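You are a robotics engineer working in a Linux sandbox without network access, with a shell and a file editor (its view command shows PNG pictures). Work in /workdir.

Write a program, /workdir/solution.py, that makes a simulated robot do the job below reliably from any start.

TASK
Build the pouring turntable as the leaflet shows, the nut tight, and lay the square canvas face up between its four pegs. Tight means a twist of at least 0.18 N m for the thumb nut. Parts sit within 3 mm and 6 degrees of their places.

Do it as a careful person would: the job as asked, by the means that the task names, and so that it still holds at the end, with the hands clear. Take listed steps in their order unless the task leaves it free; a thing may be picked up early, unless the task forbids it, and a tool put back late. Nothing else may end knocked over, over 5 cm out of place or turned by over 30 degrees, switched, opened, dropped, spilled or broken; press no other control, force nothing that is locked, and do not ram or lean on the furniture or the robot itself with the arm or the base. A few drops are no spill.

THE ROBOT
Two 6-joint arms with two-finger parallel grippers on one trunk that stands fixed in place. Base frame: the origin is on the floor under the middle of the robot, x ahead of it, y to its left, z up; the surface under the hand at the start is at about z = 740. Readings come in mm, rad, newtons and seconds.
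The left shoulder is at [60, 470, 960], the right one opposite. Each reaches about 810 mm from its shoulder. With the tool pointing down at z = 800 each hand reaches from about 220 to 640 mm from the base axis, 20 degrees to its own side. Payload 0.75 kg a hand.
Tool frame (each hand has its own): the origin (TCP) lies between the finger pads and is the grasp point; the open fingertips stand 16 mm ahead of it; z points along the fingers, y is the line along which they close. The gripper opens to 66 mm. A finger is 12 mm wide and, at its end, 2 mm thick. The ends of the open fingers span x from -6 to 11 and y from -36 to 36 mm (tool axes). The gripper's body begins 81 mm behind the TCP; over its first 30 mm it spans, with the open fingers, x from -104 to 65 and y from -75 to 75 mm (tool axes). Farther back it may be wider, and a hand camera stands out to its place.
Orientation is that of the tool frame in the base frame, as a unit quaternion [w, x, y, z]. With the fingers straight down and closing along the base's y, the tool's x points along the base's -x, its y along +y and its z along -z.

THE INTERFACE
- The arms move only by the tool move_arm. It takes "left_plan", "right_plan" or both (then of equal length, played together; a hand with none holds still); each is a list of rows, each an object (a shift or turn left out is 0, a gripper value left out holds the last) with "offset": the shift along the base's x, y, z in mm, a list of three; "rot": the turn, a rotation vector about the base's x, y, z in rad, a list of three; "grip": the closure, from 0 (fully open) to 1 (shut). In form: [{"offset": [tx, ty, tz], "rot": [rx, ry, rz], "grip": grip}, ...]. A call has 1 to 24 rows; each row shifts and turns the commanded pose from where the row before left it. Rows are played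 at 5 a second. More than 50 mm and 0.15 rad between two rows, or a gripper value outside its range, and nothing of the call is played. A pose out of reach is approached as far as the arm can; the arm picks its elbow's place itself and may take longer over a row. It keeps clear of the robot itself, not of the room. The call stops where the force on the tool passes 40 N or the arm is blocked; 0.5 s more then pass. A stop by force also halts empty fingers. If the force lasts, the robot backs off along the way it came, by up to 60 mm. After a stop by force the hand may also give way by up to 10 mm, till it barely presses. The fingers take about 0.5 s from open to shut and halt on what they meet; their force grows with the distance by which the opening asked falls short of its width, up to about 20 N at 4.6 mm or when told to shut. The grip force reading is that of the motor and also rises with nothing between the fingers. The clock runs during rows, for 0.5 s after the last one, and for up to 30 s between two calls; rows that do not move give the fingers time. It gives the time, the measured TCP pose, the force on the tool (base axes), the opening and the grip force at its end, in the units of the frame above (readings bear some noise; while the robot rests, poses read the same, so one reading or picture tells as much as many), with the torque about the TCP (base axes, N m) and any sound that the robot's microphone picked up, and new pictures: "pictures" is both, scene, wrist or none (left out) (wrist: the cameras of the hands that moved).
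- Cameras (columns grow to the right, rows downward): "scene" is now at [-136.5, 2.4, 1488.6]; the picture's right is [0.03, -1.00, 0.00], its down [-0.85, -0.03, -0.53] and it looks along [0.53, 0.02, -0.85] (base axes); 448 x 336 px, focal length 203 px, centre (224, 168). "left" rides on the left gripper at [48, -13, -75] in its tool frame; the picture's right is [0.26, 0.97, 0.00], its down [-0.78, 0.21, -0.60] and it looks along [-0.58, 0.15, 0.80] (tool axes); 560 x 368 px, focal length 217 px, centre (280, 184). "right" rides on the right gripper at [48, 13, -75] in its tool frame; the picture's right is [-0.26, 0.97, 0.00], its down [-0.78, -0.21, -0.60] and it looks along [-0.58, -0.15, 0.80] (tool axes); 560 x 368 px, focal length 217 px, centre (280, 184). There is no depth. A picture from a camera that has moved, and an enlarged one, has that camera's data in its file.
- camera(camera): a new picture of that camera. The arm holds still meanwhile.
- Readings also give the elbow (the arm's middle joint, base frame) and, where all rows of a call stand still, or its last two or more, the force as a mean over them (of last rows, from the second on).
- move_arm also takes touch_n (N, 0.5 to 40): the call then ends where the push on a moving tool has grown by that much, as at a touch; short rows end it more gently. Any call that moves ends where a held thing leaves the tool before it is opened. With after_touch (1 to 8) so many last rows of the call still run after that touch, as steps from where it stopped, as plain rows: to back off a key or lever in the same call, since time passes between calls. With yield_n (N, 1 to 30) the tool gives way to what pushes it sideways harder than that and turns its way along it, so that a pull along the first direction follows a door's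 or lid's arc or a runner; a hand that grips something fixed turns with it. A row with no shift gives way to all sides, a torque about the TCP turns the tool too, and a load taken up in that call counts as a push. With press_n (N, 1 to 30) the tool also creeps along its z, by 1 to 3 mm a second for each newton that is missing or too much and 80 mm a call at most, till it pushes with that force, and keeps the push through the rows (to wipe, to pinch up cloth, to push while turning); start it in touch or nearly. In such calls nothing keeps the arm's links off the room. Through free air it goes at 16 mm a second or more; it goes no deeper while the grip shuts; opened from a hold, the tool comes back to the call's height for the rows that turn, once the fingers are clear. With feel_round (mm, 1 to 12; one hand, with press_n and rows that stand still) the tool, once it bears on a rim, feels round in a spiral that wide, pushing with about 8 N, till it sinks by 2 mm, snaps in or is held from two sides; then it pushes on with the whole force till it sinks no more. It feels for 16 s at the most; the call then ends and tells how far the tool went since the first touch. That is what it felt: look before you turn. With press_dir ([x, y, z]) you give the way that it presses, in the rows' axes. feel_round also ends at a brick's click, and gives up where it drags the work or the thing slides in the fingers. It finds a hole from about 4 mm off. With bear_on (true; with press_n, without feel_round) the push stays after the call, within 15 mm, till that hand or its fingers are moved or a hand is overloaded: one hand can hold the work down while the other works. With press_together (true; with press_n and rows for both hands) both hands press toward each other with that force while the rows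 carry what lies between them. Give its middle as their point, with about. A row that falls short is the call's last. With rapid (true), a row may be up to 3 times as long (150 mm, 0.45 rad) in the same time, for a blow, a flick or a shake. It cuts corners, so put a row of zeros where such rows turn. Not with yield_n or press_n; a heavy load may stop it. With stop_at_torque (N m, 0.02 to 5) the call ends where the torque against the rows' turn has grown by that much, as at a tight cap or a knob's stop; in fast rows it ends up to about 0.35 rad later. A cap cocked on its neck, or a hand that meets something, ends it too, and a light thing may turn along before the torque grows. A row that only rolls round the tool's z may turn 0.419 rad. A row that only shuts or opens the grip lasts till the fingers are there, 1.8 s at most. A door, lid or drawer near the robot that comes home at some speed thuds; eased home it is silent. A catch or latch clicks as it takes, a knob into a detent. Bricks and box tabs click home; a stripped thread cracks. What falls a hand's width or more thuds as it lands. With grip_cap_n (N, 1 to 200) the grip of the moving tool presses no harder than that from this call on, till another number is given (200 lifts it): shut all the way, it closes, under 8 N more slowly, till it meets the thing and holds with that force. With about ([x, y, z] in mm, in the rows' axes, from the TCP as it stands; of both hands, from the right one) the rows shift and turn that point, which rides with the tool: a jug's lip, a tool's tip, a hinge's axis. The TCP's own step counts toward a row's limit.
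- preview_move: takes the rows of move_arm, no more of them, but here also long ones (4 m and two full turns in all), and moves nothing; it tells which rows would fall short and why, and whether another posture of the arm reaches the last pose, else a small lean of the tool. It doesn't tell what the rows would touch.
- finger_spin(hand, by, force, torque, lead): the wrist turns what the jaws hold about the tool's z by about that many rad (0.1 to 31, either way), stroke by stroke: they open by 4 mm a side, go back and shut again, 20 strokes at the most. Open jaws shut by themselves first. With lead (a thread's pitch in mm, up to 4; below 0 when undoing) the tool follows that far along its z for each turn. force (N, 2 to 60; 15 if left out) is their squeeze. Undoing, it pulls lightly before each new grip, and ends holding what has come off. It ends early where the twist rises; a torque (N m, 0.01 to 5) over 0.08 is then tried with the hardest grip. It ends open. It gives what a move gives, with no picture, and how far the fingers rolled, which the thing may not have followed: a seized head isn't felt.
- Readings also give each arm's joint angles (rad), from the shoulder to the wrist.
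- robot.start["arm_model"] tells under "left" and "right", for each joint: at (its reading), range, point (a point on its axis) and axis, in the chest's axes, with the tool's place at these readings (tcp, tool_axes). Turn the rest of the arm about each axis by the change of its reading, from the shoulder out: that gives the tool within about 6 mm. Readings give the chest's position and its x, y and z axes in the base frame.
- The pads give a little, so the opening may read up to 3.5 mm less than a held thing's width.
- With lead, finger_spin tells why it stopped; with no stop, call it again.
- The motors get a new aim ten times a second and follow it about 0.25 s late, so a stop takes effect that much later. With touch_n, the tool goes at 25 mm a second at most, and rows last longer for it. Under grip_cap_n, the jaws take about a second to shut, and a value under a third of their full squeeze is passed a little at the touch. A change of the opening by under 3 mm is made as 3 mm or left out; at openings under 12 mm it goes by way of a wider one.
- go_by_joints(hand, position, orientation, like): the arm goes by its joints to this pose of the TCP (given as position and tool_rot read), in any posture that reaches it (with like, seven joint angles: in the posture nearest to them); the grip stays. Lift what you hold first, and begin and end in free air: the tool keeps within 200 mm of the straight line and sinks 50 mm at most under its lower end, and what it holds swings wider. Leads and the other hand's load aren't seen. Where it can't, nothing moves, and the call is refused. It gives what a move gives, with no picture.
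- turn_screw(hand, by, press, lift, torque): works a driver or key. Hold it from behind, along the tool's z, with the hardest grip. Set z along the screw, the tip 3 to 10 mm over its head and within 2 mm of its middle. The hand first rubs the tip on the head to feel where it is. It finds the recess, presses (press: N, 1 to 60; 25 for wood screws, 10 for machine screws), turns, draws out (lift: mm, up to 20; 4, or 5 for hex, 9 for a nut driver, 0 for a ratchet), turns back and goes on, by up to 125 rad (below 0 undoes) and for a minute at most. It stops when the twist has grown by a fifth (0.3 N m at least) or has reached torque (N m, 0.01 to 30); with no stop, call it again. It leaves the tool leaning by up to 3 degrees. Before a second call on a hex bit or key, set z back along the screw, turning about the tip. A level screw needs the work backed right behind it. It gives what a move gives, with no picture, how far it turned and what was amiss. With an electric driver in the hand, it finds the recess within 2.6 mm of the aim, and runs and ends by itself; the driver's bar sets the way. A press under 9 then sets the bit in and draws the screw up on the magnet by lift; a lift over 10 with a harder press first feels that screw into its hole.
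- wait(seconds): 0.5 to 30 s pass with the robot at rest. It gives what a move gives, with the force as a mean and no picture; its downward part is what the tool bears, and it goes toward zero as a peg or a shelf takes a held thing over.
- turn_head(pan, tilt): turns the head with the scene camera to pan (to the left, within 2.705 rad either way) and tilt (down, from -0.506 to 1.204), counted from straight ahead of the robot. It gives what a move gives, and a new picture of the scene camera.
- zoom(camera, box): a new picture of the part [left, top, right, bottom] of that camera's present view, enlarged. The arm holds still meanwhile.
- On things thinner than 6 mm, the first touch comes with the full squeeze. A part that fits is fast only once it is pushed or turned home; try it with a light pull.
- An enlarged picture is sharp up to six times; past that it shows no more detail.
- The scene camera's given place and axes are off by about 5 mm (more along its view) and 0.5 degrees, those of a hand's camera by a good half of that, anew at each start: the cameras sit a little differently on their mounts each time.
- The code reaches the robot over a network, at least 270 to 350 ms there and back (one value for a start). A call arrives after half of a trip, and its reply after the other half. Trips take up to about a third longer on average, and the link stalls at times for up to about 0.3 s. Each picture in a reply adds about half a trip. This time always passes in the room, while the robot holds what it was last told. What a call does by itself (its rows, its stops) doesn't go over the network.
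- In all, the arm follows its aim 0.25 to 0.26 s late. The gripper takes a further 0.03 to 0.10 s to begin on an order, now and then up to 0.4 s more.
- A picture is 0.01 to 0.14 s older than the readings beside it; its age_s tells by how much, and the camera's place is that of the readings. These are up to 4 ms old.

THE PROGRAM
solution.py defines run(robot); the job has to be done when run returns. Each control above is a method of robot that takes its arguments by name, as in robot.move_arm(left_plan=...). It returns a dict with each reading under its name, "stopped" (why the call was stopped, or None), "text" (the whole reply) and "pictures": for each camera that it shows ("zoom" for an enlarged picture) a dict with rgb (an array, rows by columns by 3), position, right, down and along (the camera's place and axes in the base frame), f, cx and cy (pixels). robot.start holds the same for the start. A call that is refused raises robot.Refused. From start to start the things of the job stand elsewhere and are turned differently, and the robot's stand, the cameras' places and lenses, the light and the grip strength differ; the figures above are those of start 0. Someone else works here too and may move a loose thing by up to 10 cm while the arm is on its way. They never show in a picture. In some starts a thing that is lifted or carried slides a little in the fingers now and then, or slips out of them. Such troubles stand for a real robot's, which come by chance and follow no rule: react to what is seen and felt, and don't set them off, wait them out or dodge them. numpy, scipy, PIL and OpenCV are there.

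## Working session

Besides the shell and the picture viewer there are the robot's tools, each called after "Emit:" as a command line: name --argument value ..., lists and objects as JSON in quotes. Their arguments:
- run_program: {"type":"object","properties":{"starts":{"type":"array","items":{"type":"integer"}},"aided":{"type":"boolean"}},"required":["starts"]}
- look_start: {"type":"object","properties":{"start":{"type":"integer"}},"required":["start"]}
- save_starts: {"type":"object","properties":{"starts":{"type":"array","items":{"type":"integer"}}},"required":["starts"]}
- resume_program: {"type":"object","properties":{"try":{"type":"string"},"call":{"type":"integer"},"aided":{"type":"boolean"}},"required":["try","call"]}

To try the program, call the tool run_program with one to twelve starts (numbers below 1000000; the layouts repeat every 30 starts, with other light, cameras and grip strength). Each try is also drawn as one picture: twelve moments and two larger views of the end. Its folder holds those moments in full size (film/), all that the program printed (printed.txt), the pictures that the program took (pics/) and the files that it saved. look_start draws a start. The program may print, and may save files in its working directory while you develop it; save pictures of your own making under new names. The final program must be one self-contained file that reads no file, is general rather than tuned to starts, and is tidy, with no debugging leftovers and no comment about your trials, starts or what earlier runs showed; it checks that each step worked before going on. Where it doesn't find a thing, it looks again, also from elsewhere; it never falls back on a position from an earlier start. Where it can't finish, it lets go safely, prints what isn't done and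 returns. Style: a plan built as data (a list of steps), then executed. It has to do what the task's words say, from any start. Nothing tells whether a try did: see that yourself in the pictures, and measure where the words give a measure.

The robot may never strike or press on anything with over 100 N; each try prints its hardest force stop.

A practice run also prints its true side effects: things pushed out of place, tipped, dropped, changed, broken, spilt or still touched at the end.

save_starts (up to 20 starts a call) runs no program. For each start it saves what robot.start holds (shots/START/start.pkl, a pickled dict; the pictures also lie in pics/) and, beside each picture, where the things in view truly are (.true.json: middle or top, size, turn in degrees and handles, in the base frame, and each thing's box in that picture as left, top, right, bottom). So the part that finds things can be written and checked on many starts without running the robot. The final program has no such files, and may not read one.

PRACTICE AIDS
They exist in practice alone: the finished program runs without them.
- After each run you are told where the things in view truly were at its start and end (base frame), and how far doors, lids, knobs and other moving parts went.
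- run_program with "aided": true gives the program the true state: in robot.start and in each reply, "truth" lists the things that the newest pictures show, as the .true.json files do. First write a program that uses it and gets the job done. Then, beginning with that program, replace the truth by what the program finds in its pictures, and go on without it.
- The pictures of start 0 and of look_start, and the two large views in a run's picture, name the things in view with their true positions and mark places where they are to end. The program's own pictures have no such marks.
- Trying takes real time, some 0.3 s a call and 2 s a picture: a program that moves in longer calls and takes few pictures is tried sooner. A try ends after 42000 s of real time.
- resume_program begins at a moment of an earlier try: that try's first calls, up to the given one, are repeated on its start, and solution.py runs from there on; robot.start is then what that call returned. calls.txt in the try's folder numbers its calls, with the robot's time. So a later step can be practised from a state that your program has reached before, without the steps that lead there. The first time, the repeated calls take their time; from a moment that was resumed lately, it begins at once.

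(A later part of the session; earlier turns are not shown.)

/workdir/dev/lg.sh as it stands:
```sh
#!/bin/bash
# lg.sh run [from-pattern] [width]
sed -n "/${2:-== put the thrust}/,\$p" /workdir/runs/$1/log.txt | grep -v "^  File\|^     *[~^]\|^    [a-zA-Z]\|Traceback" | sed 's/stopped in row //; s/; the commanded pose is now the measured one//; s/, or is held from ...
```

Emit:
run_program --starts '[4,3]' --aided true

```text
start 4: the program ran to its end; ended at 1803 s after 970 calls; force stops 0; side effects: none; picture: runs/034_start4/film.png
truly, at the start (base frame, mm): spindle foot middle [299.0, 42.0, 771.0], turned 170.0 degrees; thrust bearing middle [209.0, 186.0, 745.0], turned -177.0 degrees; turntable hub middle [427.0, 100.0, 765.0], turned -170.0 degrees; blue cross arm middle [280.0, -203.0, 747.0], turned -84.0 degrees; steel washer middle [480.0, -96.0, 757.0], turned -86.0 degrees; canvas peg middle [360.0, -123.0, 763.0], turned -94.0 degrees; canvas peg middle [356.0, -178.0, 763.0], turned -94.0 degrees; canvas peg middle [352.0, -233.0, 763.0], turned -94.0 degrees; canvas peg middle [315.0, -346.0, 759.0], turned 127.0 degrees; square blank canvas middle [415.0, 253.0, 788.0], turned -115.0 degrees; thumb nut middle [474.0, -170.0, 753.0], turned 104.0 degrees; washer board middle [482.0, -126.0, 748.0], turned -86.0 degrees; peg block middle [354.0, -205.0, 748.0], turned -94.0 degrees; leaflet middle [676.0, 50.0, 873.0], turned -75.0 degrees
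truly, at the end (base frame, mm): spindle foot middle [298.0, 44.0, 771.0], turned 171.0 degrees; turntable hub middle [298.0, 45.0, 806.0], turned 6.0 degrees; blue cross arm middle [299.0, 46.0, 816.0], turned 20.0 degrees; pink cross arm middle [299.0, 46.0, 816.0], turned 111.0 degrees; canvas peg middle [223.0, 18.0, 835.0], turned -113.0 degrees; canvas peg middle [327.0, -30.0, 835.0], turned -77.0 degrees; canvas peg middle [269.0, 121.0, 831.0], turned 155.0 degrees; canvas peg middle [375.0, 73.0, 832.0], turned -110.0 degrees; square blank canvas middle [411.0, 244.0, 788.0], turned -120.0 degrees; thumb nut middle [298.0, 45.0, 830.0], turned 127.0 degrees; canvas stand block middle [415.0, 253.0, 760.0], turned -115.0 degrees; peg block middle [350.0, -208.0, 748.0], turned -94.0 degrees; washer board middle [482.0, -127.0, 748.0], turned -85.0 degrees
Trying to screw the thumb nut tight: the turntable cannot be held still.
Trying to screw the thumb nut tight: the nut does not get tight.
Trying to lay the canvas between the pegs: the canvas is not between the fingers.
Trying to lay the canvas between the pegs: the canvas is not between the fingers.
Trying to lay the canvas between the pegs: the canvas is not between the fingers.
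Trying to lay the canvas between the pegs: the canvas is not between the fingers.
Trying to lay the canvas between the pegs: the canvas is not between the fingers.
Trying to lay the canvas between the pegs: the canvas is not between the fingers.
Not done: lay the canvas between the pegs
cpu 62

start 3: the program ran to its end; ended at 1525 s after 842 calls; force stops 0; side effects: none; picture: runs/034_start3/film.png
truly, at the start (base frame, mm): spindle foot middle [507.0, 0.0, 771.0], turned -178.0 degrees; thrust bearing middle [593.0, 180.0, 745.0], turned -141.0 degrees; turntable hub middle [275.0, 92.0, 765.0], turned -22.0 degrees; blue cross arm middle [312.0, -251.0, 747.0], turned 91.0 degrees; pink cross arm middle [253.0, -190.0, 747.0], turned -88.0 degrees; steel washer middle [561.0, -141.0, 757.0], turned -122.0 degrees; canvas peg middle [388.0, -108.0, 763.0], turned -90.0 degrees; canvas peg middle [388.0, -163.0, 763.0], turned -90.0 degrees; canvas peg middle [388.0, -218.0, 763.0], turned -90.0 degrees; canvas peg middle [508.0, -278.0, 759.0], turned 54.0 degrees; square blank canvas middle [419.0, 258.0, 788.0], turned -79.0 degrees; thumb nut middle [548.0, -204.0, 753.0], turned -61.0 degrees; canvas stand block middle [419.0, 258.0, 760.0], turned -79.0 degrees; peg block middle [388.0, -190.0, 748.0], turned -90.0 degrees; washer board middle [545.0, -167.0, 748.0], turned -122.0 degrees; leaflet middle [759.0, 111.0, 873.0], turned -87.0 degrees
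truly, at the end (base frame, mm): spindle foot middle [346.0, 10.0, 771.0], turned -176.0 degrees; blue cross arm middle [345.0, 9.0, 816.0], turned -158.0 degrees; pink cross arm middle [344.0, 10.0, 816.0], turned 112.0 degrees; canvas peg middle [315.0, 86.0, 833.0], turned -115.0 degrees; canvas peg middle [376.0, -66.0, 839.0], turned -9.0 degrees; canvas peg middle [269.0, -21.0, 838.0], turned 47.0 degrees; square blank canvas middle [344.0, 9.0, 850.0], turned -69.0 degrees; canvas stand block middle [419.0, 258.0, 760.0], turned -79.0 degrees; peg block middle [387.0, -193.0, 748.0], turned -91.0 degrees; washer board middle [545.0, -167.0, 748.0], turned -122.0 degrees
Trying to put a peg into the second hole of the blue arm: the peg is not where it should be.
Trying to lay the canvas between the pegs: the canvas is not between the fingers.
Trying to lay the canvas between the pegs: the canvas is not right down.
Trying to lay the canvas between the pegs: the canvas is not between the fingers.
Trying to lay the canvas between the pegs: row 3 steps farther than a row can; nothing moved.
Trying to lay the canvas between the pegs: row 3 steps farther than a row can; nothing moved.
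Trying to lay the canvas between the pegs: row 3 steps farther than a row can; nothing moved.
Not done: lay the canvas between the pegs
cpu 53
```

```bash
cd /workdir && ls runs | tail -3 && dev/lg.sh 034_start3 "== screw" 250 | grep -v "discover\|merit\|scene" | grep -v "^#.*pic\|^#.*STOPPED.*sank" | sed 's/turntable //' | cut -c1-215 | head -62
```

```text
033_start4
034_start3
034_start4
== screw the thumb nut tight nut
move nut right 1.43 lean 0.0
   lower 2 | 2.3 e1.3 F5
   miss [-1.07  0.12  1.6 ]
   stroke 2.6 None T [0.01 0.   0.16] F [-10.  -16.2   2.9] gap 26.1 tool [ 0.51  0.17 25.64]
   nut [0.03 0.09 7.29] hub:[346.   9. 806.] y57 t0 blue arm:[346.   9. 816.] y-150 t0 nut:[346.   9. 836.] y-179 t0 tool [ 6.04  0.23 18.69]
   stroke 5.18 None T [ 0.05 -0.01  0.1 ] F [ 7.5 10.5  3.2] gap 24.2 tool [-0.46  3.15 25.4 ]
   nut [0.45 0.06 5.  ] hub:[345.   9. 806.] y-17 t0 blue arm:[344.  10. 816.] y-149 t0 nut:[345.   9. 836.] y-115 t0 tool [ 5.49  2.88 18.76]
   stroke 5.14 None T [-0.04 -0.06  0.15] F [ 8.5 10.6  4.2] gap 25.7 tool [-0.6   2.53 24.56]
   nut [0.04 0.08 5.4 ] hub:[346.  10. 806.] y-124 t0 blue arm:[345.  10. 816.] y-149 t0 nut:[346.  10. 835.] y-52 t0 tool [ 2.04 -0.11 16.06]
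   stroke 5.15 None T [ 0.   -0.15  0.15] F [10.  15.8 -1. ] gap 24.2 tool [-3.01  3.49 23.9 ]
   nut [ 0.15 -0.06  4.63] hub:[345.  10. 806.] y7 t0 blue arm:[344.  10. 816.] y-146 t0 nut:[345.  10. 835.] y20 t0 tool [ 1.32  0.3  14.53]
   stroke 5.16 None T [ 0.03 -0.02  0.14] F [ 6.7 12.1  5.5] gap 25.7 tool [-0.46  2.63 21.78]
   nut [ 0.23 -0.06  3.61] hub:[345.   9. 806.] y-27 t0 blue arm:[344.  10. 816.] y-148 t0 nut:[345.   9. 834.] y82 t0 tool [ 4.79 -0.75 15.46]
   stroke 5.14 None T [ 0.01 -0.1   0.15] F [ 7.4 13.7  4. ] gap 24.2 tool [-1.43  3.89 21.08]
   nut [0.34 0.08 2.62] hub:[345.  10. 807.] y-94 t0 blue arm:[344.  10. 816.] y-145 t0 nut:[345.  10. 833.] y156 t0 tool [ 6.17  1.   14.54]
   stroke 5.14 None T [-0.02  0.17  0.1 ] F [ 6.4 11.8  4.4] gap 25.7 tool [-1.24  2.82 19.7 ]
   nut [0.36 0.09 1.9 ] hub:[345.   9. 806.] y166 t0 blue arm:[344.  10. 816.] y-146 t0 nut:[345.   9. 832.] y-141 t0 tool [ 4.44  0.5  15.01]
   stroke 5.16 None T [0.09 0.   0.13] F [ 8.4 14.2 -0.6] gap 24.2 tool [-2.52  3.31 22.08]
   nut [0.33 0.17 1.87] hub:[345.  10. 806.] y-61 t0 blue arm:[344.  10. 816.] y-145 t0 nut:[345.  10. 832.] y-70 t0 tool [ 5.44 -1.06 15.04]
   stroke 5.15 None T [0.02 0.08 0.13] F [ 8.8 13.1  1. ] gap 25.7 tool [-1.34  2.19 21.8 ]
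   nut [0.29 0.06 1.63] hub:[345.  10. 806.] y69 t0 blue arm:[344.  10. 816.] y-149 t0 nut:[345.  10. 832.] y-9 t0 tool [ 2.83  1.19 16.8 ]
   stroke 5.15 None T [ 0.04 -0.01  0.08] F [10.1 14.7 -2.3] gap 24.2 tool [-1.87  3.74 20.77]
   nut [0.33 0.08 1.5 ] hub:[345.  10. 806.] y165 t0 blue arm:[344.  10. 816.] y-146 t0 nut:[345.  10. 832.] y64 t0 tool [ 3.97 -0.07 14.58]
   stroke 5.14 None T [0.13 0.05 0.1 ] F [3.  5.1 3.2] gap 25.7 tool [-1.4   2.44 19.47]
   nut [0.37 0.08 0.79] hub:[346.   9. 806.] y103 t0 blue arm:[345.   9. 816.] y-146 t0 nut:[346.   9. 831.] y126 t0 tool [ 4.65 -0.17 15.72]
   stroke 5.15 None T [-0.08 -0.07  0.14] F [ 8.9 14.3 -1. ] gap 24.2 tool [-1.45  3.79 19.97]
   nut [ 0.25 -0.    0.64] hub:[345.   9. 806.] y-118 t0 blue arm:[344.  10. 816.] y-146 t0 nut:[345.   9. 831.] y-162 t0 tool [ 6.09  0.84 14.75]
   stroke 5.14 None T [-0.06  0.14  0.2 ] F [ 7.9 13.5  0.4] gap 25.4 tool [-1.97  2.11 20.52]
   nut [0.34 0.06 0.27] hub:[345.   9. 806.] y48 t0 blue arm:[344.  10. 816.] y-146 t0 nut:[345.   9. 830.] y-101 t0 tool [ 3.33 -0.75 15.08]
#519 STOPPED 16 (right hand): the torque grew by the amount asked
   stroke 2.16 16 (right hand): the torque grew by the amount asked T [-0.08  0.22 -0.1 ] F [ 8.3 13.4  3.3] gap 24.2 tool [-3.86 -4.81 19.22]
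   nut [0.32 0.01 0.77] hub:[345.  10. 806.] y40 t0 blue arm:[345.  10. 816.] y-154 t0 nut:[345.  10. 830.] y156 t0 tool [-1.72  1.46 25.42]
#530 STOPPED 3 (right hand): the torque grew by the amount asked
   stroke 0.11 3 (right hand): the torque grew by the amount asked T [-0.11  0.02 -0.1 ] F [5.4 8.5 2.2] gap 24.6 tool [ 1.42 -1.76 20.1 ]
   proud [ 0.03 -0.18  0.7 ]
== put a peg into the first hole of the blue arm peg
move peg right 1.72 lean 0.45
   lower 1 | 12.8 e0.5 F2 | 9.1 e1.7 F1 | 7.9 e0.3 F4 | 6.3 e1.6 F4 | 4.3 e3.2 F7
   miss [-1.63 -0.58  5.79]
   proud [ 0.01 -0.12  6.09]
press down
   proud [0.15 0.   0.9 ]
== put a peg into the second hole of the blue arm peg
move peg right 0.57 lean 0.0
!! TROUBLE the peg is not where it should be
== recover
== put a peg into the second hole of the blue arm peg
move peg right 0.01 lean 0.0
   lower 2 | 12.8 e0.4 F3 | 10.4 e0.6 F4 | 8.9 e0.5 F5 | 6.3 e1.2 F5 | 3.5 e1.5 F7
   miss [0.88 0.06 4.4 ]
   proud [-0.04 -0.04  0.51]
== put a peg into the first hole of the pink arm peg
move peg right 1.51 lean 0.3
   lower 1 | 14.1 e0.7 F2 | 10.6 e0.5 F2 | 10.4 e0.2 F2 | 9.8 e0.9 F4 | 7.7 e0.9 F3 | 5.9 e1.7 F5 | 2.9 e1.9 F6
   miss [-1.36  1.94  3.42]
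   proud [0.08 0.   4.21]
press down
   proud [ 0.1  -0.1   1.18]
== put a peg into the second hole of the pink arm peg
move peg right 0.64 lean 0.0
   lower 1 | 12.7 e0.2 F3 | 11.0 e0.3 F3 | 9.6 e0.6 F4 | 7.6 e0.6 F4 | 5.8 e1.3 F8
```

```bash
cd /workdir && wc -l src/*.py && cat src/00*.py src/10_geometry.py src/20_arm.py src/30_shapes.py
```

```text
   127 src/10_geometry.py
   119 src/20_arm.py
   219 src/30_shapes.py
    84 src/40_vision.py
   356 src/50_world.py
   186 src/60_hand.py
   271 src/70_bench.py
   231 src/80_plans.py
   453 src/85_skills.py
    73 src/90_plan.py
  2119 total
"""Builds the pouring turntable and lays the canvas between its pegs.

Lengths are in mm, angles in rad. A pose is a 4x4 matrix; a twist is (shift, turn).
One Kalman filter holds the arms' and cameras' calibration together with the poses of
all things; it is fed by fitting edge models of the things to the pictures.
"""
import contextlib
import itertools
import math
from dataclasses import dataclass, field, replace

import cv2
import numpy as np

TABLE = 740.0
SIDES = ("left", "right")


class Trouble(Exception):
    """A step did not work out."""


# ---------------------------------------------------------------- geometry

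def rotation(vector):
    return cv2.Rodrigues(np.asarray(vector, float))[0]


def rotation_vector(R):
    w = np.array([R[2, 1] - R[1, 2], R[0, 2] - R[2, 0], R[1, 0] - R[0, 1]]) / 2
    sine, cosine = np.linalg.norm(w), (np.trace(R) - 1) / 2
    if sine < 1e-6:
        return w if cosine > 0 else cv2.Rodrigues(R.copy())[0].ravel()
    return w / sine * math.atan2(sine, cosine)


def pose(R=None, t=(0, 0, 0)):
    T = np.eye(4)
    if R is not None:
        T[:3, :3] = R
    T[:3, 3] = t
    return T


def shift(x=0.0, y=0.0, z=0.0):
    return pose(t=(x, y, z))


def turn_x(a):
    c, s = math.cos(a), math.sin(a)
    return np.array([[1, 0, 0, 0], [0, c, -s, 0], [0, s, c, 0], [0, 0, 0, 1]])


def turn_y(a):
    c, s = math.cos(a), math.sin(a)
    return np.array([[c, 0, s, 0], [0, 1, 0, 0], [-s, 0, c, 0], [0, 0, 0, 1]])


def turn_z(a):
    c, s = math.cos(a), math.sin(a)
    return np.array([[c, -s, 0, 0], [s, c, 0, 0], [0, 0, 1, 0], [0, 0, 0, 1]])


def inverse(T):
    return pose(T[:3, :3].T, -T[:3, :3].T @ T[:3, 3])


def from_twist(x):
    return pose(rotation(x[3:]), x[:3])


def to_twist(T):
    return np.r_[T[:3, 3], rotation_vector(T[:3, :3])]


def step_between(A, B):
    """The shift and the turn, in base axes, that take pose A to pose B."""
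    return np.r_[B[:3, 3] - A[:3, 3], rotation_vector(B[:3, :3] @ A[:3, :3].T)]


def stepped(T, step):
    return pose(rotation(step[3:]) @ T[:3, :3], T[:3, 3] + step[:3])


def adjoint(T):
    """Maps a twist in the frame T to the same motion in the frame that T is given in."""
    R, (x, y, z) = T[:3, :3], T[:3, 3]
    A = np.zeros((6, 6))
    A[:3, :3] = A[3:, 3:] = R
    A[:3, 3:] = np.array([[0, -z, y], [z, 0, -x], [-y, x, 0]]) @ R
    return A


def apply(T, points):
    return np.asarray(points, float) @ T[:3, :3].T + T[:3, 3]


def from_quaternion(q):
    w, x, y, z = np.asarray(q, float) / np.linalg.norm(q)
    return np.array([[1 - 2 * (y * y + z * z), 2 * (x * y - w * z), 2 * (x * z + w * y)],
                     [2 * (x * y + w * z), 1 - 2 * (x * x + z * z), 2 * (y * z - w * x)],
                     [2 * (x * z - w * y), 2 * (y * z + w * x), 1 - 2 * (x * x + y * y)]])


def heading(T):
    return math.atan2(T[1, 0], T[0, 0])


def tilt(T):
    return math.acos(max(-1.0, min(1.0, T[2, 2])))


def wrap(angle, period=2 * math.pi):
    return (angle + period / 2) % period - period / 2


def backed_off(T, distance=55):
    """A pose of the tool, drawn back on the level against the way that it points."""
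    return pose(t=-distance * T[:3, 2] * (1, 1, 0) / math.hypot(*T[:2, 2])) @ T


def apart(a, b):
    """Distance between two points or poses, seen from above."""
    a, b = (p[:2, 3] if np.ndim(p) == 2 else np.asarray(p[:2]) for p in (a, b))
    return float(np.linalg.norm(a - b))


# ---------------------------------------------------------------- arms

class Kinematics:
    """One arm as the robot's own model has it."""

    JOINTS = [0, 1, 3, 4, 5, 6]
    AXES = [2, 1, 1, 2, 1, 2]
    CRANK, UPPER, FOREARM, HAND = 59.55, 300.0, 299.9, 199.8

    def __init__(self, start, side):
        model = start["arm_model"][side]
        self.shoulder = np.array(model["point"][1]) + start["chest position"]
        self.signs = np.array([-1, 1, 1, -1, 1, -1]) if side == "left" else np.ones(6)
        self.low, self.high = np.array(model["range"])[self.JOINTS].T

    def frames(self, q):
        """The frame of each joint, and last that of the tool."""
        turret = pose(t=self.shoulder) @ turn_z(q[0])
        upper = turret @ turn_y(q[1])
        elbow = upper @ shift(self.CRANK, 0, self.UPPER) @ turn_y(q[2])
        forearm = elbow @ shift(z=self.FOREARM) @ turn_z(q[3])
        wrist = forearm @ turn_y(q[4])
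        flange = wrist @ turn_z(q[5])
        return [turret, upper, elbow, forearm, wrist, flange, flange @ shift(z=self.HAND)]

    def tool(self, q):
        return self.frames(q)[-1]

    def jacobian(self, q, origin=(0, 0, 0)):
        frames = np.array(self.frames(q)[:6])
        axes = frames[np.arange(6), :3, self.AXES]
        return np.vstack([np.cross(frames[:, :3, 3] - origin, axes).T, axes.T])

    def solve(self, T):
        """Joint angles for a tool pose, with the elbow up and the wrist not flipped; None if too far."""
        x, y, z = T[:3, 3] - self.HAND * T[:3, 2] - self.shoulder
        upper, crank = math.hypot(self.CRANK, self.UPPER), math.atan2(self.CRANK, self.UPPER)
        cosine = (x * x + y * y + z * z - upper ** 2 - self.FOREARM ** 2) / (2 * upper * self.FOREARM)
        if abs(cosine) > 1:
            return None
        bend = math.acos(cosine)
        q0, q2 = math.atan2(y, x), bend + crank
        q1 = (math.atan2(math.hypot(x, y), z) - crank
              - math.atan2(self.FOREARM * math.sin(bend), upper + self.FOREARM * cosine))
        M = (turn_z(q0) @ turn_y(q1 + q2)).T @ T
        return np.array([q0, q1, q2, math.atan2(M[1, 2], M[0, 2]), tilt(M), math.atan2(M[2, 1], -M[2, 0])])

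    def margin(self, q):
        """How far the joints stay from their ends, and the elbow and the wrist from being straight."""
        return min((q - self.low).min(), (self.high - q).min(), q[2] - 0.4, q[4] - 0.2)

    def refine(self, q, T):
        """The coarse joint readings, sharpened by the tool's pose."""
        weights = np.array([20, 20, 20, 1500, 1500, 1500.0])
        here = self.tool(q)
        J = self.jacobian(q, here[:3, 3]) * weights[:, None]
        return q + np.linalg.solve(J.T @ J + 1000.0 ** 2 * np.eye(6), J.T @ (step_between(here, T) * weights))


class Arm:
    """Drives one arm in its joints, allowing for how far each soft joint trails its command."""

    GIVE = np.array([6.3, 6.3, 6.3, 15, 15, 15]) * 1e-3                             # rad per N m
    BAND = np.array([[-3, -16, -7, 0, 0, 0], [3, 7, 4.5, 0, 0, 0]]) * 1e-3          # the lead that overcomes friction

    def __init__(self, robot, side):
        self.robot, self.side = robot, side
        self.kinematics = Kinematics(robot.start, side)
        self.read(robot.start)

    def read(self, reply):
        get = lambda name: reply[f"{self.side}_{name}"]
        joints = np.array(get("joint angles"))[Kinematics.JOINTS] * self.kinematics.signs
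        self.q = self.kinematics.refine(joints, pose(from_quaternion(get("tool_rot")), get("position")))
        self.gap = get("finger_gap")
        self.force, self.torque = np.array(get("force")), np.array(get("torque"))
        wrist = self.kinematics.frames(self.q)[4][:3, 3]
        self.lead = -self.GIVE * (self.kinematics.jacobian(self.q, wrist).T @ np.r_[self.force / 1000, self.torque])

    def rows(self, path, speed):
        """Rows through the joint angles in path, each of speed mm at most."""
        poses = [self.kinematics.tool(q) for q in path]
        rows = []
        for (qa, qb), (A, B) in zip(itertools.pairwise(path), itertools.pairwise(poses)):
            step = step_between(A, B)
            count = math.ceil(max(np.linalg.norm(step[:3]) / speed, np.abs(qb - qa).max() / 0.1,
                                  np.linalg.norm(step[3:]) / 0.12, 1e-6))
            between = [self.kinematics.tool(q) for q in np.linspace(qa, qb, count + 1)]
            for A, B in itertools.pairwise(between):
                step = step_between(A, B)
                rows.append({"offset": step[:3].tolist(), "rot": step[3:].tolist()})
        return rows

    def play(self, rows, **options):
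        """Plays rows; gives the reason if they were stopped."""
        for first in range(0, len(rows), 24):
            reply = self.robot.move_arm(**{f"{self.side}_plan": rows[first:first + 24]}, **options)
            self.read(reply)
            if reply["stopped"]:
                return reply["stopped"]
        return None

    def drive(self, path, speed=35.0, **options):
        """Goes through the joint angles in path."""
        before, lead = self.q, np.clip(self.lead, *self.BAND)
        aims = [before + self.lead]
        for q in path:
            lead = np.where(np.abs(q - before) > 0.0015, np.where(q < before, *self.BAND), lead)
            aims.append(q + lead)
            before = q
        return self.play(self.rows(aims, speed), **options)

    def relax(self):
        """Takes the commanded pose back till the arm pushes on nothing."""
        for _ in range(3):
            self.play(self.rows([self.q + 0.65 * self.lead, self.q], 15.0))
            if np.abs(self.lead[:3]).max() < 0.006:
                break

# ---------------------------------------------------------------- shapes

@dataclass
class Circle:
    radius: float
    z: float
    x: float = 0.0

    @property
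    def length(self):
        return 2 * math.pi * self.radius

    def sample(self, s, eye):
        c, n = np.cos(2 * np.pi * s), np.sin(2 * np.pi * s)
        return np.c_[self.x + self.radius * c, self.radius * n, 0 * s + self.z], np.c_[-n, c, 0 * s]


@dataclass
class Line:
    a: tuple
    b: tuple

    @property
    def length(self):
        return math.dist(self.a, self.b)

    def sample(self, s, eye):
        along = np.subtract(self.b, self.a)
        return self.a + np.outer(s, along), np.tile(along / self.length, (len(s), 1))


@dataclass
class Cylinder:
    """An upright cylinder; as an edge, its two flanks."""
    radius: float
    low: float
    high: float

    @property
    def length(self):
        return 2 * (self.high - self.low)

    def sample(self, s, eye):
        half = math.acos(min(1.0, self.radius / max(math.hypot(eye[0], eye[1]), 1e-6)))
        angle = math.atan2(eye[1], eye[0]) + half * (-1.0) ** np.arange(len(s))
        points = np.c_[self.radius * np.cos(angle), self.radius * np.sin(angle),
                       self.low + s * (self.high - self.low)]
        return points, np.tile([0, 0, 1.0], (len(s), 1))

    def hides(self, points, rays, grow):
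        with np.errstate(all="ignore"):
            a, b = ((z - points[:, 2]) / rays[:, 2] for z in (self.low - grow, self.high + grow))
            rr, rp = (rays[:, :2] ** 2).sum(1), (rays[:, :2] * points[:, :2]).sum(1)
            root = np.sqrt(rp ** 2 - rr * ((points[:, :2] ** 2).sum(1) - (self.radius + grow) ** 2))
            enter = np.maximum(np.minimum(a, b), (-rp - root) / rr)
            leave = np.minimum(np.maximum(a, b), (-rp + root) / rr)
            return np.maximum(enter, 0) < np.minimum(leave, 1)

    def distance(self, points):
        out = np.c_[np.hypot(points[:, 0], points[:, 1]) - self.radius,
                    np.maximum(self.low - points[:, 2], points[:, 2] - self.high)]
        return np.linalg.norm(np.maximum(out, 0), axis=1) + np.minimum(out.max(1), 0)


class Convex:
    """The points p with normal . p <= offset for each of its faces."""

    def __init__(self, faces):
        faces = np.array(faces, float)
        faces /= np.linalg.norm(faces[:, :3], axis=1)[:, None]
        self.normals, self.offsets = faces[:, :3], faces[:, 3]

    def hides(self, points, rays, grow):
        rate = rays @ self.normals.T
        rate[np.abs(rate) < 1e-9] = 1e-9
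        cross = (self.offsets + grow - points @ self.normals.T) / rate
        return np.where(rate < 0, cross, 0).max(1).clip(0) < np.where(rate > 0, cross, 1).min(1).clip(None, 1)

    def distance(self, points):
        return (points @ self.normals.T - self.offsets).max(1)


def box(x0, x1, y0, y1, z0, z1):
    return Convex([(-1, 0, 0, -x0), (1, 0, 0, x1), (0, -1, 0, -y0), (0, 1, 0, y1),
                   (0, 0, -1, -z0), (0, 0, 1, z1)])


def rectangle(x0, x1, y0, y1, z):
    corners = [(x0, y0, z), (x1, y0, z), (x1, y1, z), (x0, y1, z), (x0, y0, z)]
    return [Line(a, b) for a, b in itertools.pairwise(corners)]


@dataclass
class Shape:
    """A thing in its own frame, whose origin lies in the middle of its underside."""
    edges: list
    solids: list
    colour: str = ""
    face: tuple = ()        # the face that shows the colour: half length, half width, height
    inner: float = 0.0      # within this radius that face shows something else
    period: float = 0.0     # the turn after which it looks the same; 0 for a round thing
    height: float = 0.0

    @property
    def radius(self):
        return math.hypot(*self.face[:2]) if self.period else self.face[0]

    def covers(self, x, y, grow=0.0):
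        """Which places lie on the face, widened by grow."""
        if self.period:
            return (np.abs(x) <= self.face[0] + grow) & (np.abs(y) <= self.face[1] + grow)
        return np.hypot(x, y) <= self.face[0] + grow


def slab(half_length, half_width, height, colour, period=math.pi):
    extent = (-half_length, half_length, -half_width, half_width)
    return Shape(rectangle(*extent, height), [box(*extent, 0, height)], colour,
                 (half_length, half_width, height), period=period, height=height)


def ring(radius, height, bore, colour, flanks=True):
    body = Cylinder(radius, 0, height)
    edges = [Circle(radius, height), Circle(bore, height)] + ([Circle(radius, 0), body] if flanks else [])
    return Shape(edges, [body], colour, (radius, radius, height), bore, height=height)


HOLE_REACH = 82.0       # from the middle of a cross arm to its end holes
END_HOLES = [Circle(4.3, 14, x) for x in (-HOLE_REACH, HOLE_REACH)]

SHAPES = {
    "foot": Shape([Circle(70, 10), Circle(70, 0), Circle(12, 24), Circle(12, 30), Cylinder(12, 24, 30),
                   Cylinder(5, 30, 60.5), Circle(5, 60.5), Circle(3.5, 62)],
                  [Cylinder(70, 0, 10), Cylinder(50, 10, 14.5), Cylinder(30, 14.5, 19.5), Cylinder(12, 19.5, 30),
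                   Cylinder(5, 30, 60.5), Cylinder(3.5, 60.5, 62)], "dark", (70, 70, 20), 14, height=62),
    "bearing": ring(17.5, 11, 5.3, "grey", flanks=False),
    "hub": Shape([Circle(24, 28), Circle(24, 0), Cylinder(24, 0, 28), Cylinder(4, 28, 50), Circle(3, 51)],
                 [Cylinder(24, 0, 28), Cylinder(4, 28, 50)], "dark", (24, 24, 28), 6, height=51),
    "stud": Shape([Cylinder(4, 28, 50), Circle(3, 51)], [Cylinder(4, 28, 50), Cylinder(3, 50, 51)], face=(5, 5, 51), height=51),
    "blue arm": Shape(rectangle(-100, -15.6, -15, 15, 14) + rectangle(15.6, 100, -15, 15, 14) + END_HOLES
                      + [Circle(4.5, 6.7)] + [Line((-100, y, 0), (100, y, 0)) for y in (-15, 15)]
                      + [Line((-15.6, y, 6.7), (15.6, y, 6.7)) for y in (-15, 15)],
                      [box(-100, -15.6, -15, 15, 0, 14), box(15.6, 100, -15, 15, 0, 14),
                       box(-16, 16, -15, 15, 0, 6.7)], "blue", (100, 15, 14), 6, math.pi, 14),
    "pink arm": Shape(rectangle(-100, 100, -15, 15, 14) + END_HOLES + [Circle(4.5, 14)],
                      [box(-100, 100, -15, 15, 0, 14)], "pink", (100, 15, 14), 6, math.pi, 14),
    "washer": ring(12, 2, 4.3, "grey", flanks=False),
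    "nut": ring(13.5, 11, 4.25, "brass"),
    "peg": Shape([Circle(14, 24), Circle(14, 12), Cylinder(14, 12, 24), Cylinder(6, 24, 34), Circle(6, 34),
                  Circle(6, 24), Circle(2, 38), Cylinder(4, 1, 12)],
                 [Cylinder(14, 12, 24), Cylinder(6, 24, 34), Cylinder(4, 0, 12), Cylinder(2, 34, 38)],
                 "yellow", (14, 14, 24), height=38),
    "canvas": Shape(rectangle(-75, 75, -75, 75, 17) + rectangle(-75, 75, -75, 75, 0)
                    + [Line((x, y, 0), (x, y, 17)) for x in (-75, 75) for y in (-75, 75)],
                    [box(-75, 75, -75, 75, 0, 17)], "white", (75, 75, 17), 0, math.pi / 2, 17),
    "stand": slab(30, 65, 40, "wood"),
    "peg block": slab(105, 20, 16, "wood"),
    "washer board": slab(55, 28, 8, "wood"),
    "rib": slab(4, 21, 8, "wood"),
    "leaflet": Shape([Line((0, -210, 4), (0, 210, 4))] + [Line((0, y, 4), (143, y, 264)) for y in (-210, 210)],
                     [Convex([(-260, 0, 143, 143 * 4), (1, 0, 0, 195), (0, -1, 0, 210), (0, 1, 0, 210),
                              (0, 0, 1, 266)])], "grey", (30, 210, 4), period=2 * math.pi, height=266),
    "spinning hand": Shape([], [Cylinder(35, 85, 145), Cylinder(62, 145, 180), Cylinder(82, 180, 198),
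                                Cylinder(110, 198, 400)], face=(110, 110, 0), height=400),
    "deck": Shape([], [box(-400, 178, -700, 700, 0, 96)], face=(2000, 2000, 0)),
}


def gripper_shape(gap):
    """A gripper in the tool's frame, with the edges of its fingertips."""
    edges = []
    solids = [box(-33, 33, -75, 75, -115, -81), box(38, 63, -25, 25, -100, -86),
              box(-104, -45, -26, 26, -165, -98), box(-40, 40, -40, 40, -235, -115)]
    for s in (-1, 1):
        y = gap / 2
        inner, outer = np.array([-2.5, s * y, 16]), np.array([7.2, s * (y + 1.5), 16])
        edges += [Line(inner, (7.2, s * y, 16)),
                  Line(inner, inner + 25 * np.array([-0.34, s * 0.095, -1])),
                  Line(outer, outer + 25 * np.array([0.2, s * 0.435, -1]))]
        solids.append(Convex([(0, 0, 1, 16), (0, 0, -1, 80), (0, -s, 0, -y),
                              (0, s, 0.435, y + 1.5 + 0.435 * 16),
                              (-1, 0, 0.34, 2.5 + 0.34 * 16), (1, 0, 0.2, 7.2 + 0.2 * 16)]))
        solids.append(box(0, 30, *sorted((s * (y + 10), s * (y + 45))), -81, -49))
    return Shape(edges, solids, face=(110, 110, 0), height=235)


def lattice(*ranges):
    """Points on the surface of a box that is given as (from, to, count) for each axis."""
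    points = np.stack(np.meshgrid(*(np.linspace(*r) for r in ranges)), -1).reshape(-1, 3)
    return points[((points == points.min(0)) | (points == points.max(0))).any(1)]


def finger_points(gap):
    sections = []
    for back, s in itertools.product((0, 4, 9, 15, 22, 30, 39, 49, 60, 72, 85), (-1, 1)):
        wide = min(back, 64)
        sections.append(lattice((-2.7 - 0.34 * wide, 7.4 + 0.2 * wide + 8 * (back > 60), 4),
                                (s * gap / 2, s * (gap / 2 + 2 + 0.435 * wide), 2 if back < 20 else 3),
                                (16 - back, 16 - back, 1)))
    return np.vstack(sections)


def body_points(side):
    """The gripper's rail, its two cameras and the wrist, in the tool's frame."""
    y = -13 if side == "left" else 13
    return np.vstack([lattice((-33, 33, 5), (-75, 75, 11), (-115, -81, 3)),
                      lattice((38, 63, 3), (y - 12, y + 12, 3), (-92, -66, 3)),
                      lattice((-104, -45, 5), (-26, 26, 4), (-165, -98, 4)),
                      lattice((-40, 40, 4), (-40, 40, 4), (-235, -115, 6))])


def shape_points(shape):
    """Points all over a thing's edges."""
    counts = [max(4, int(edge.length / 9)) for edge in shape.edges]
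    points = np.vstack([edge.sample((np.arange(n) + 0.5) / n, (1e3, 0, 0))[0]
                        for edge, n in zip(shape.edges, counts)])
    top = points[points[:, 2] == shape.face[2]]
    return np.vstack([points, top * [1, 1, 0]]) if len(shape.solids) == 1 else points

cat: 'src/00*.py': No such file or directory
```

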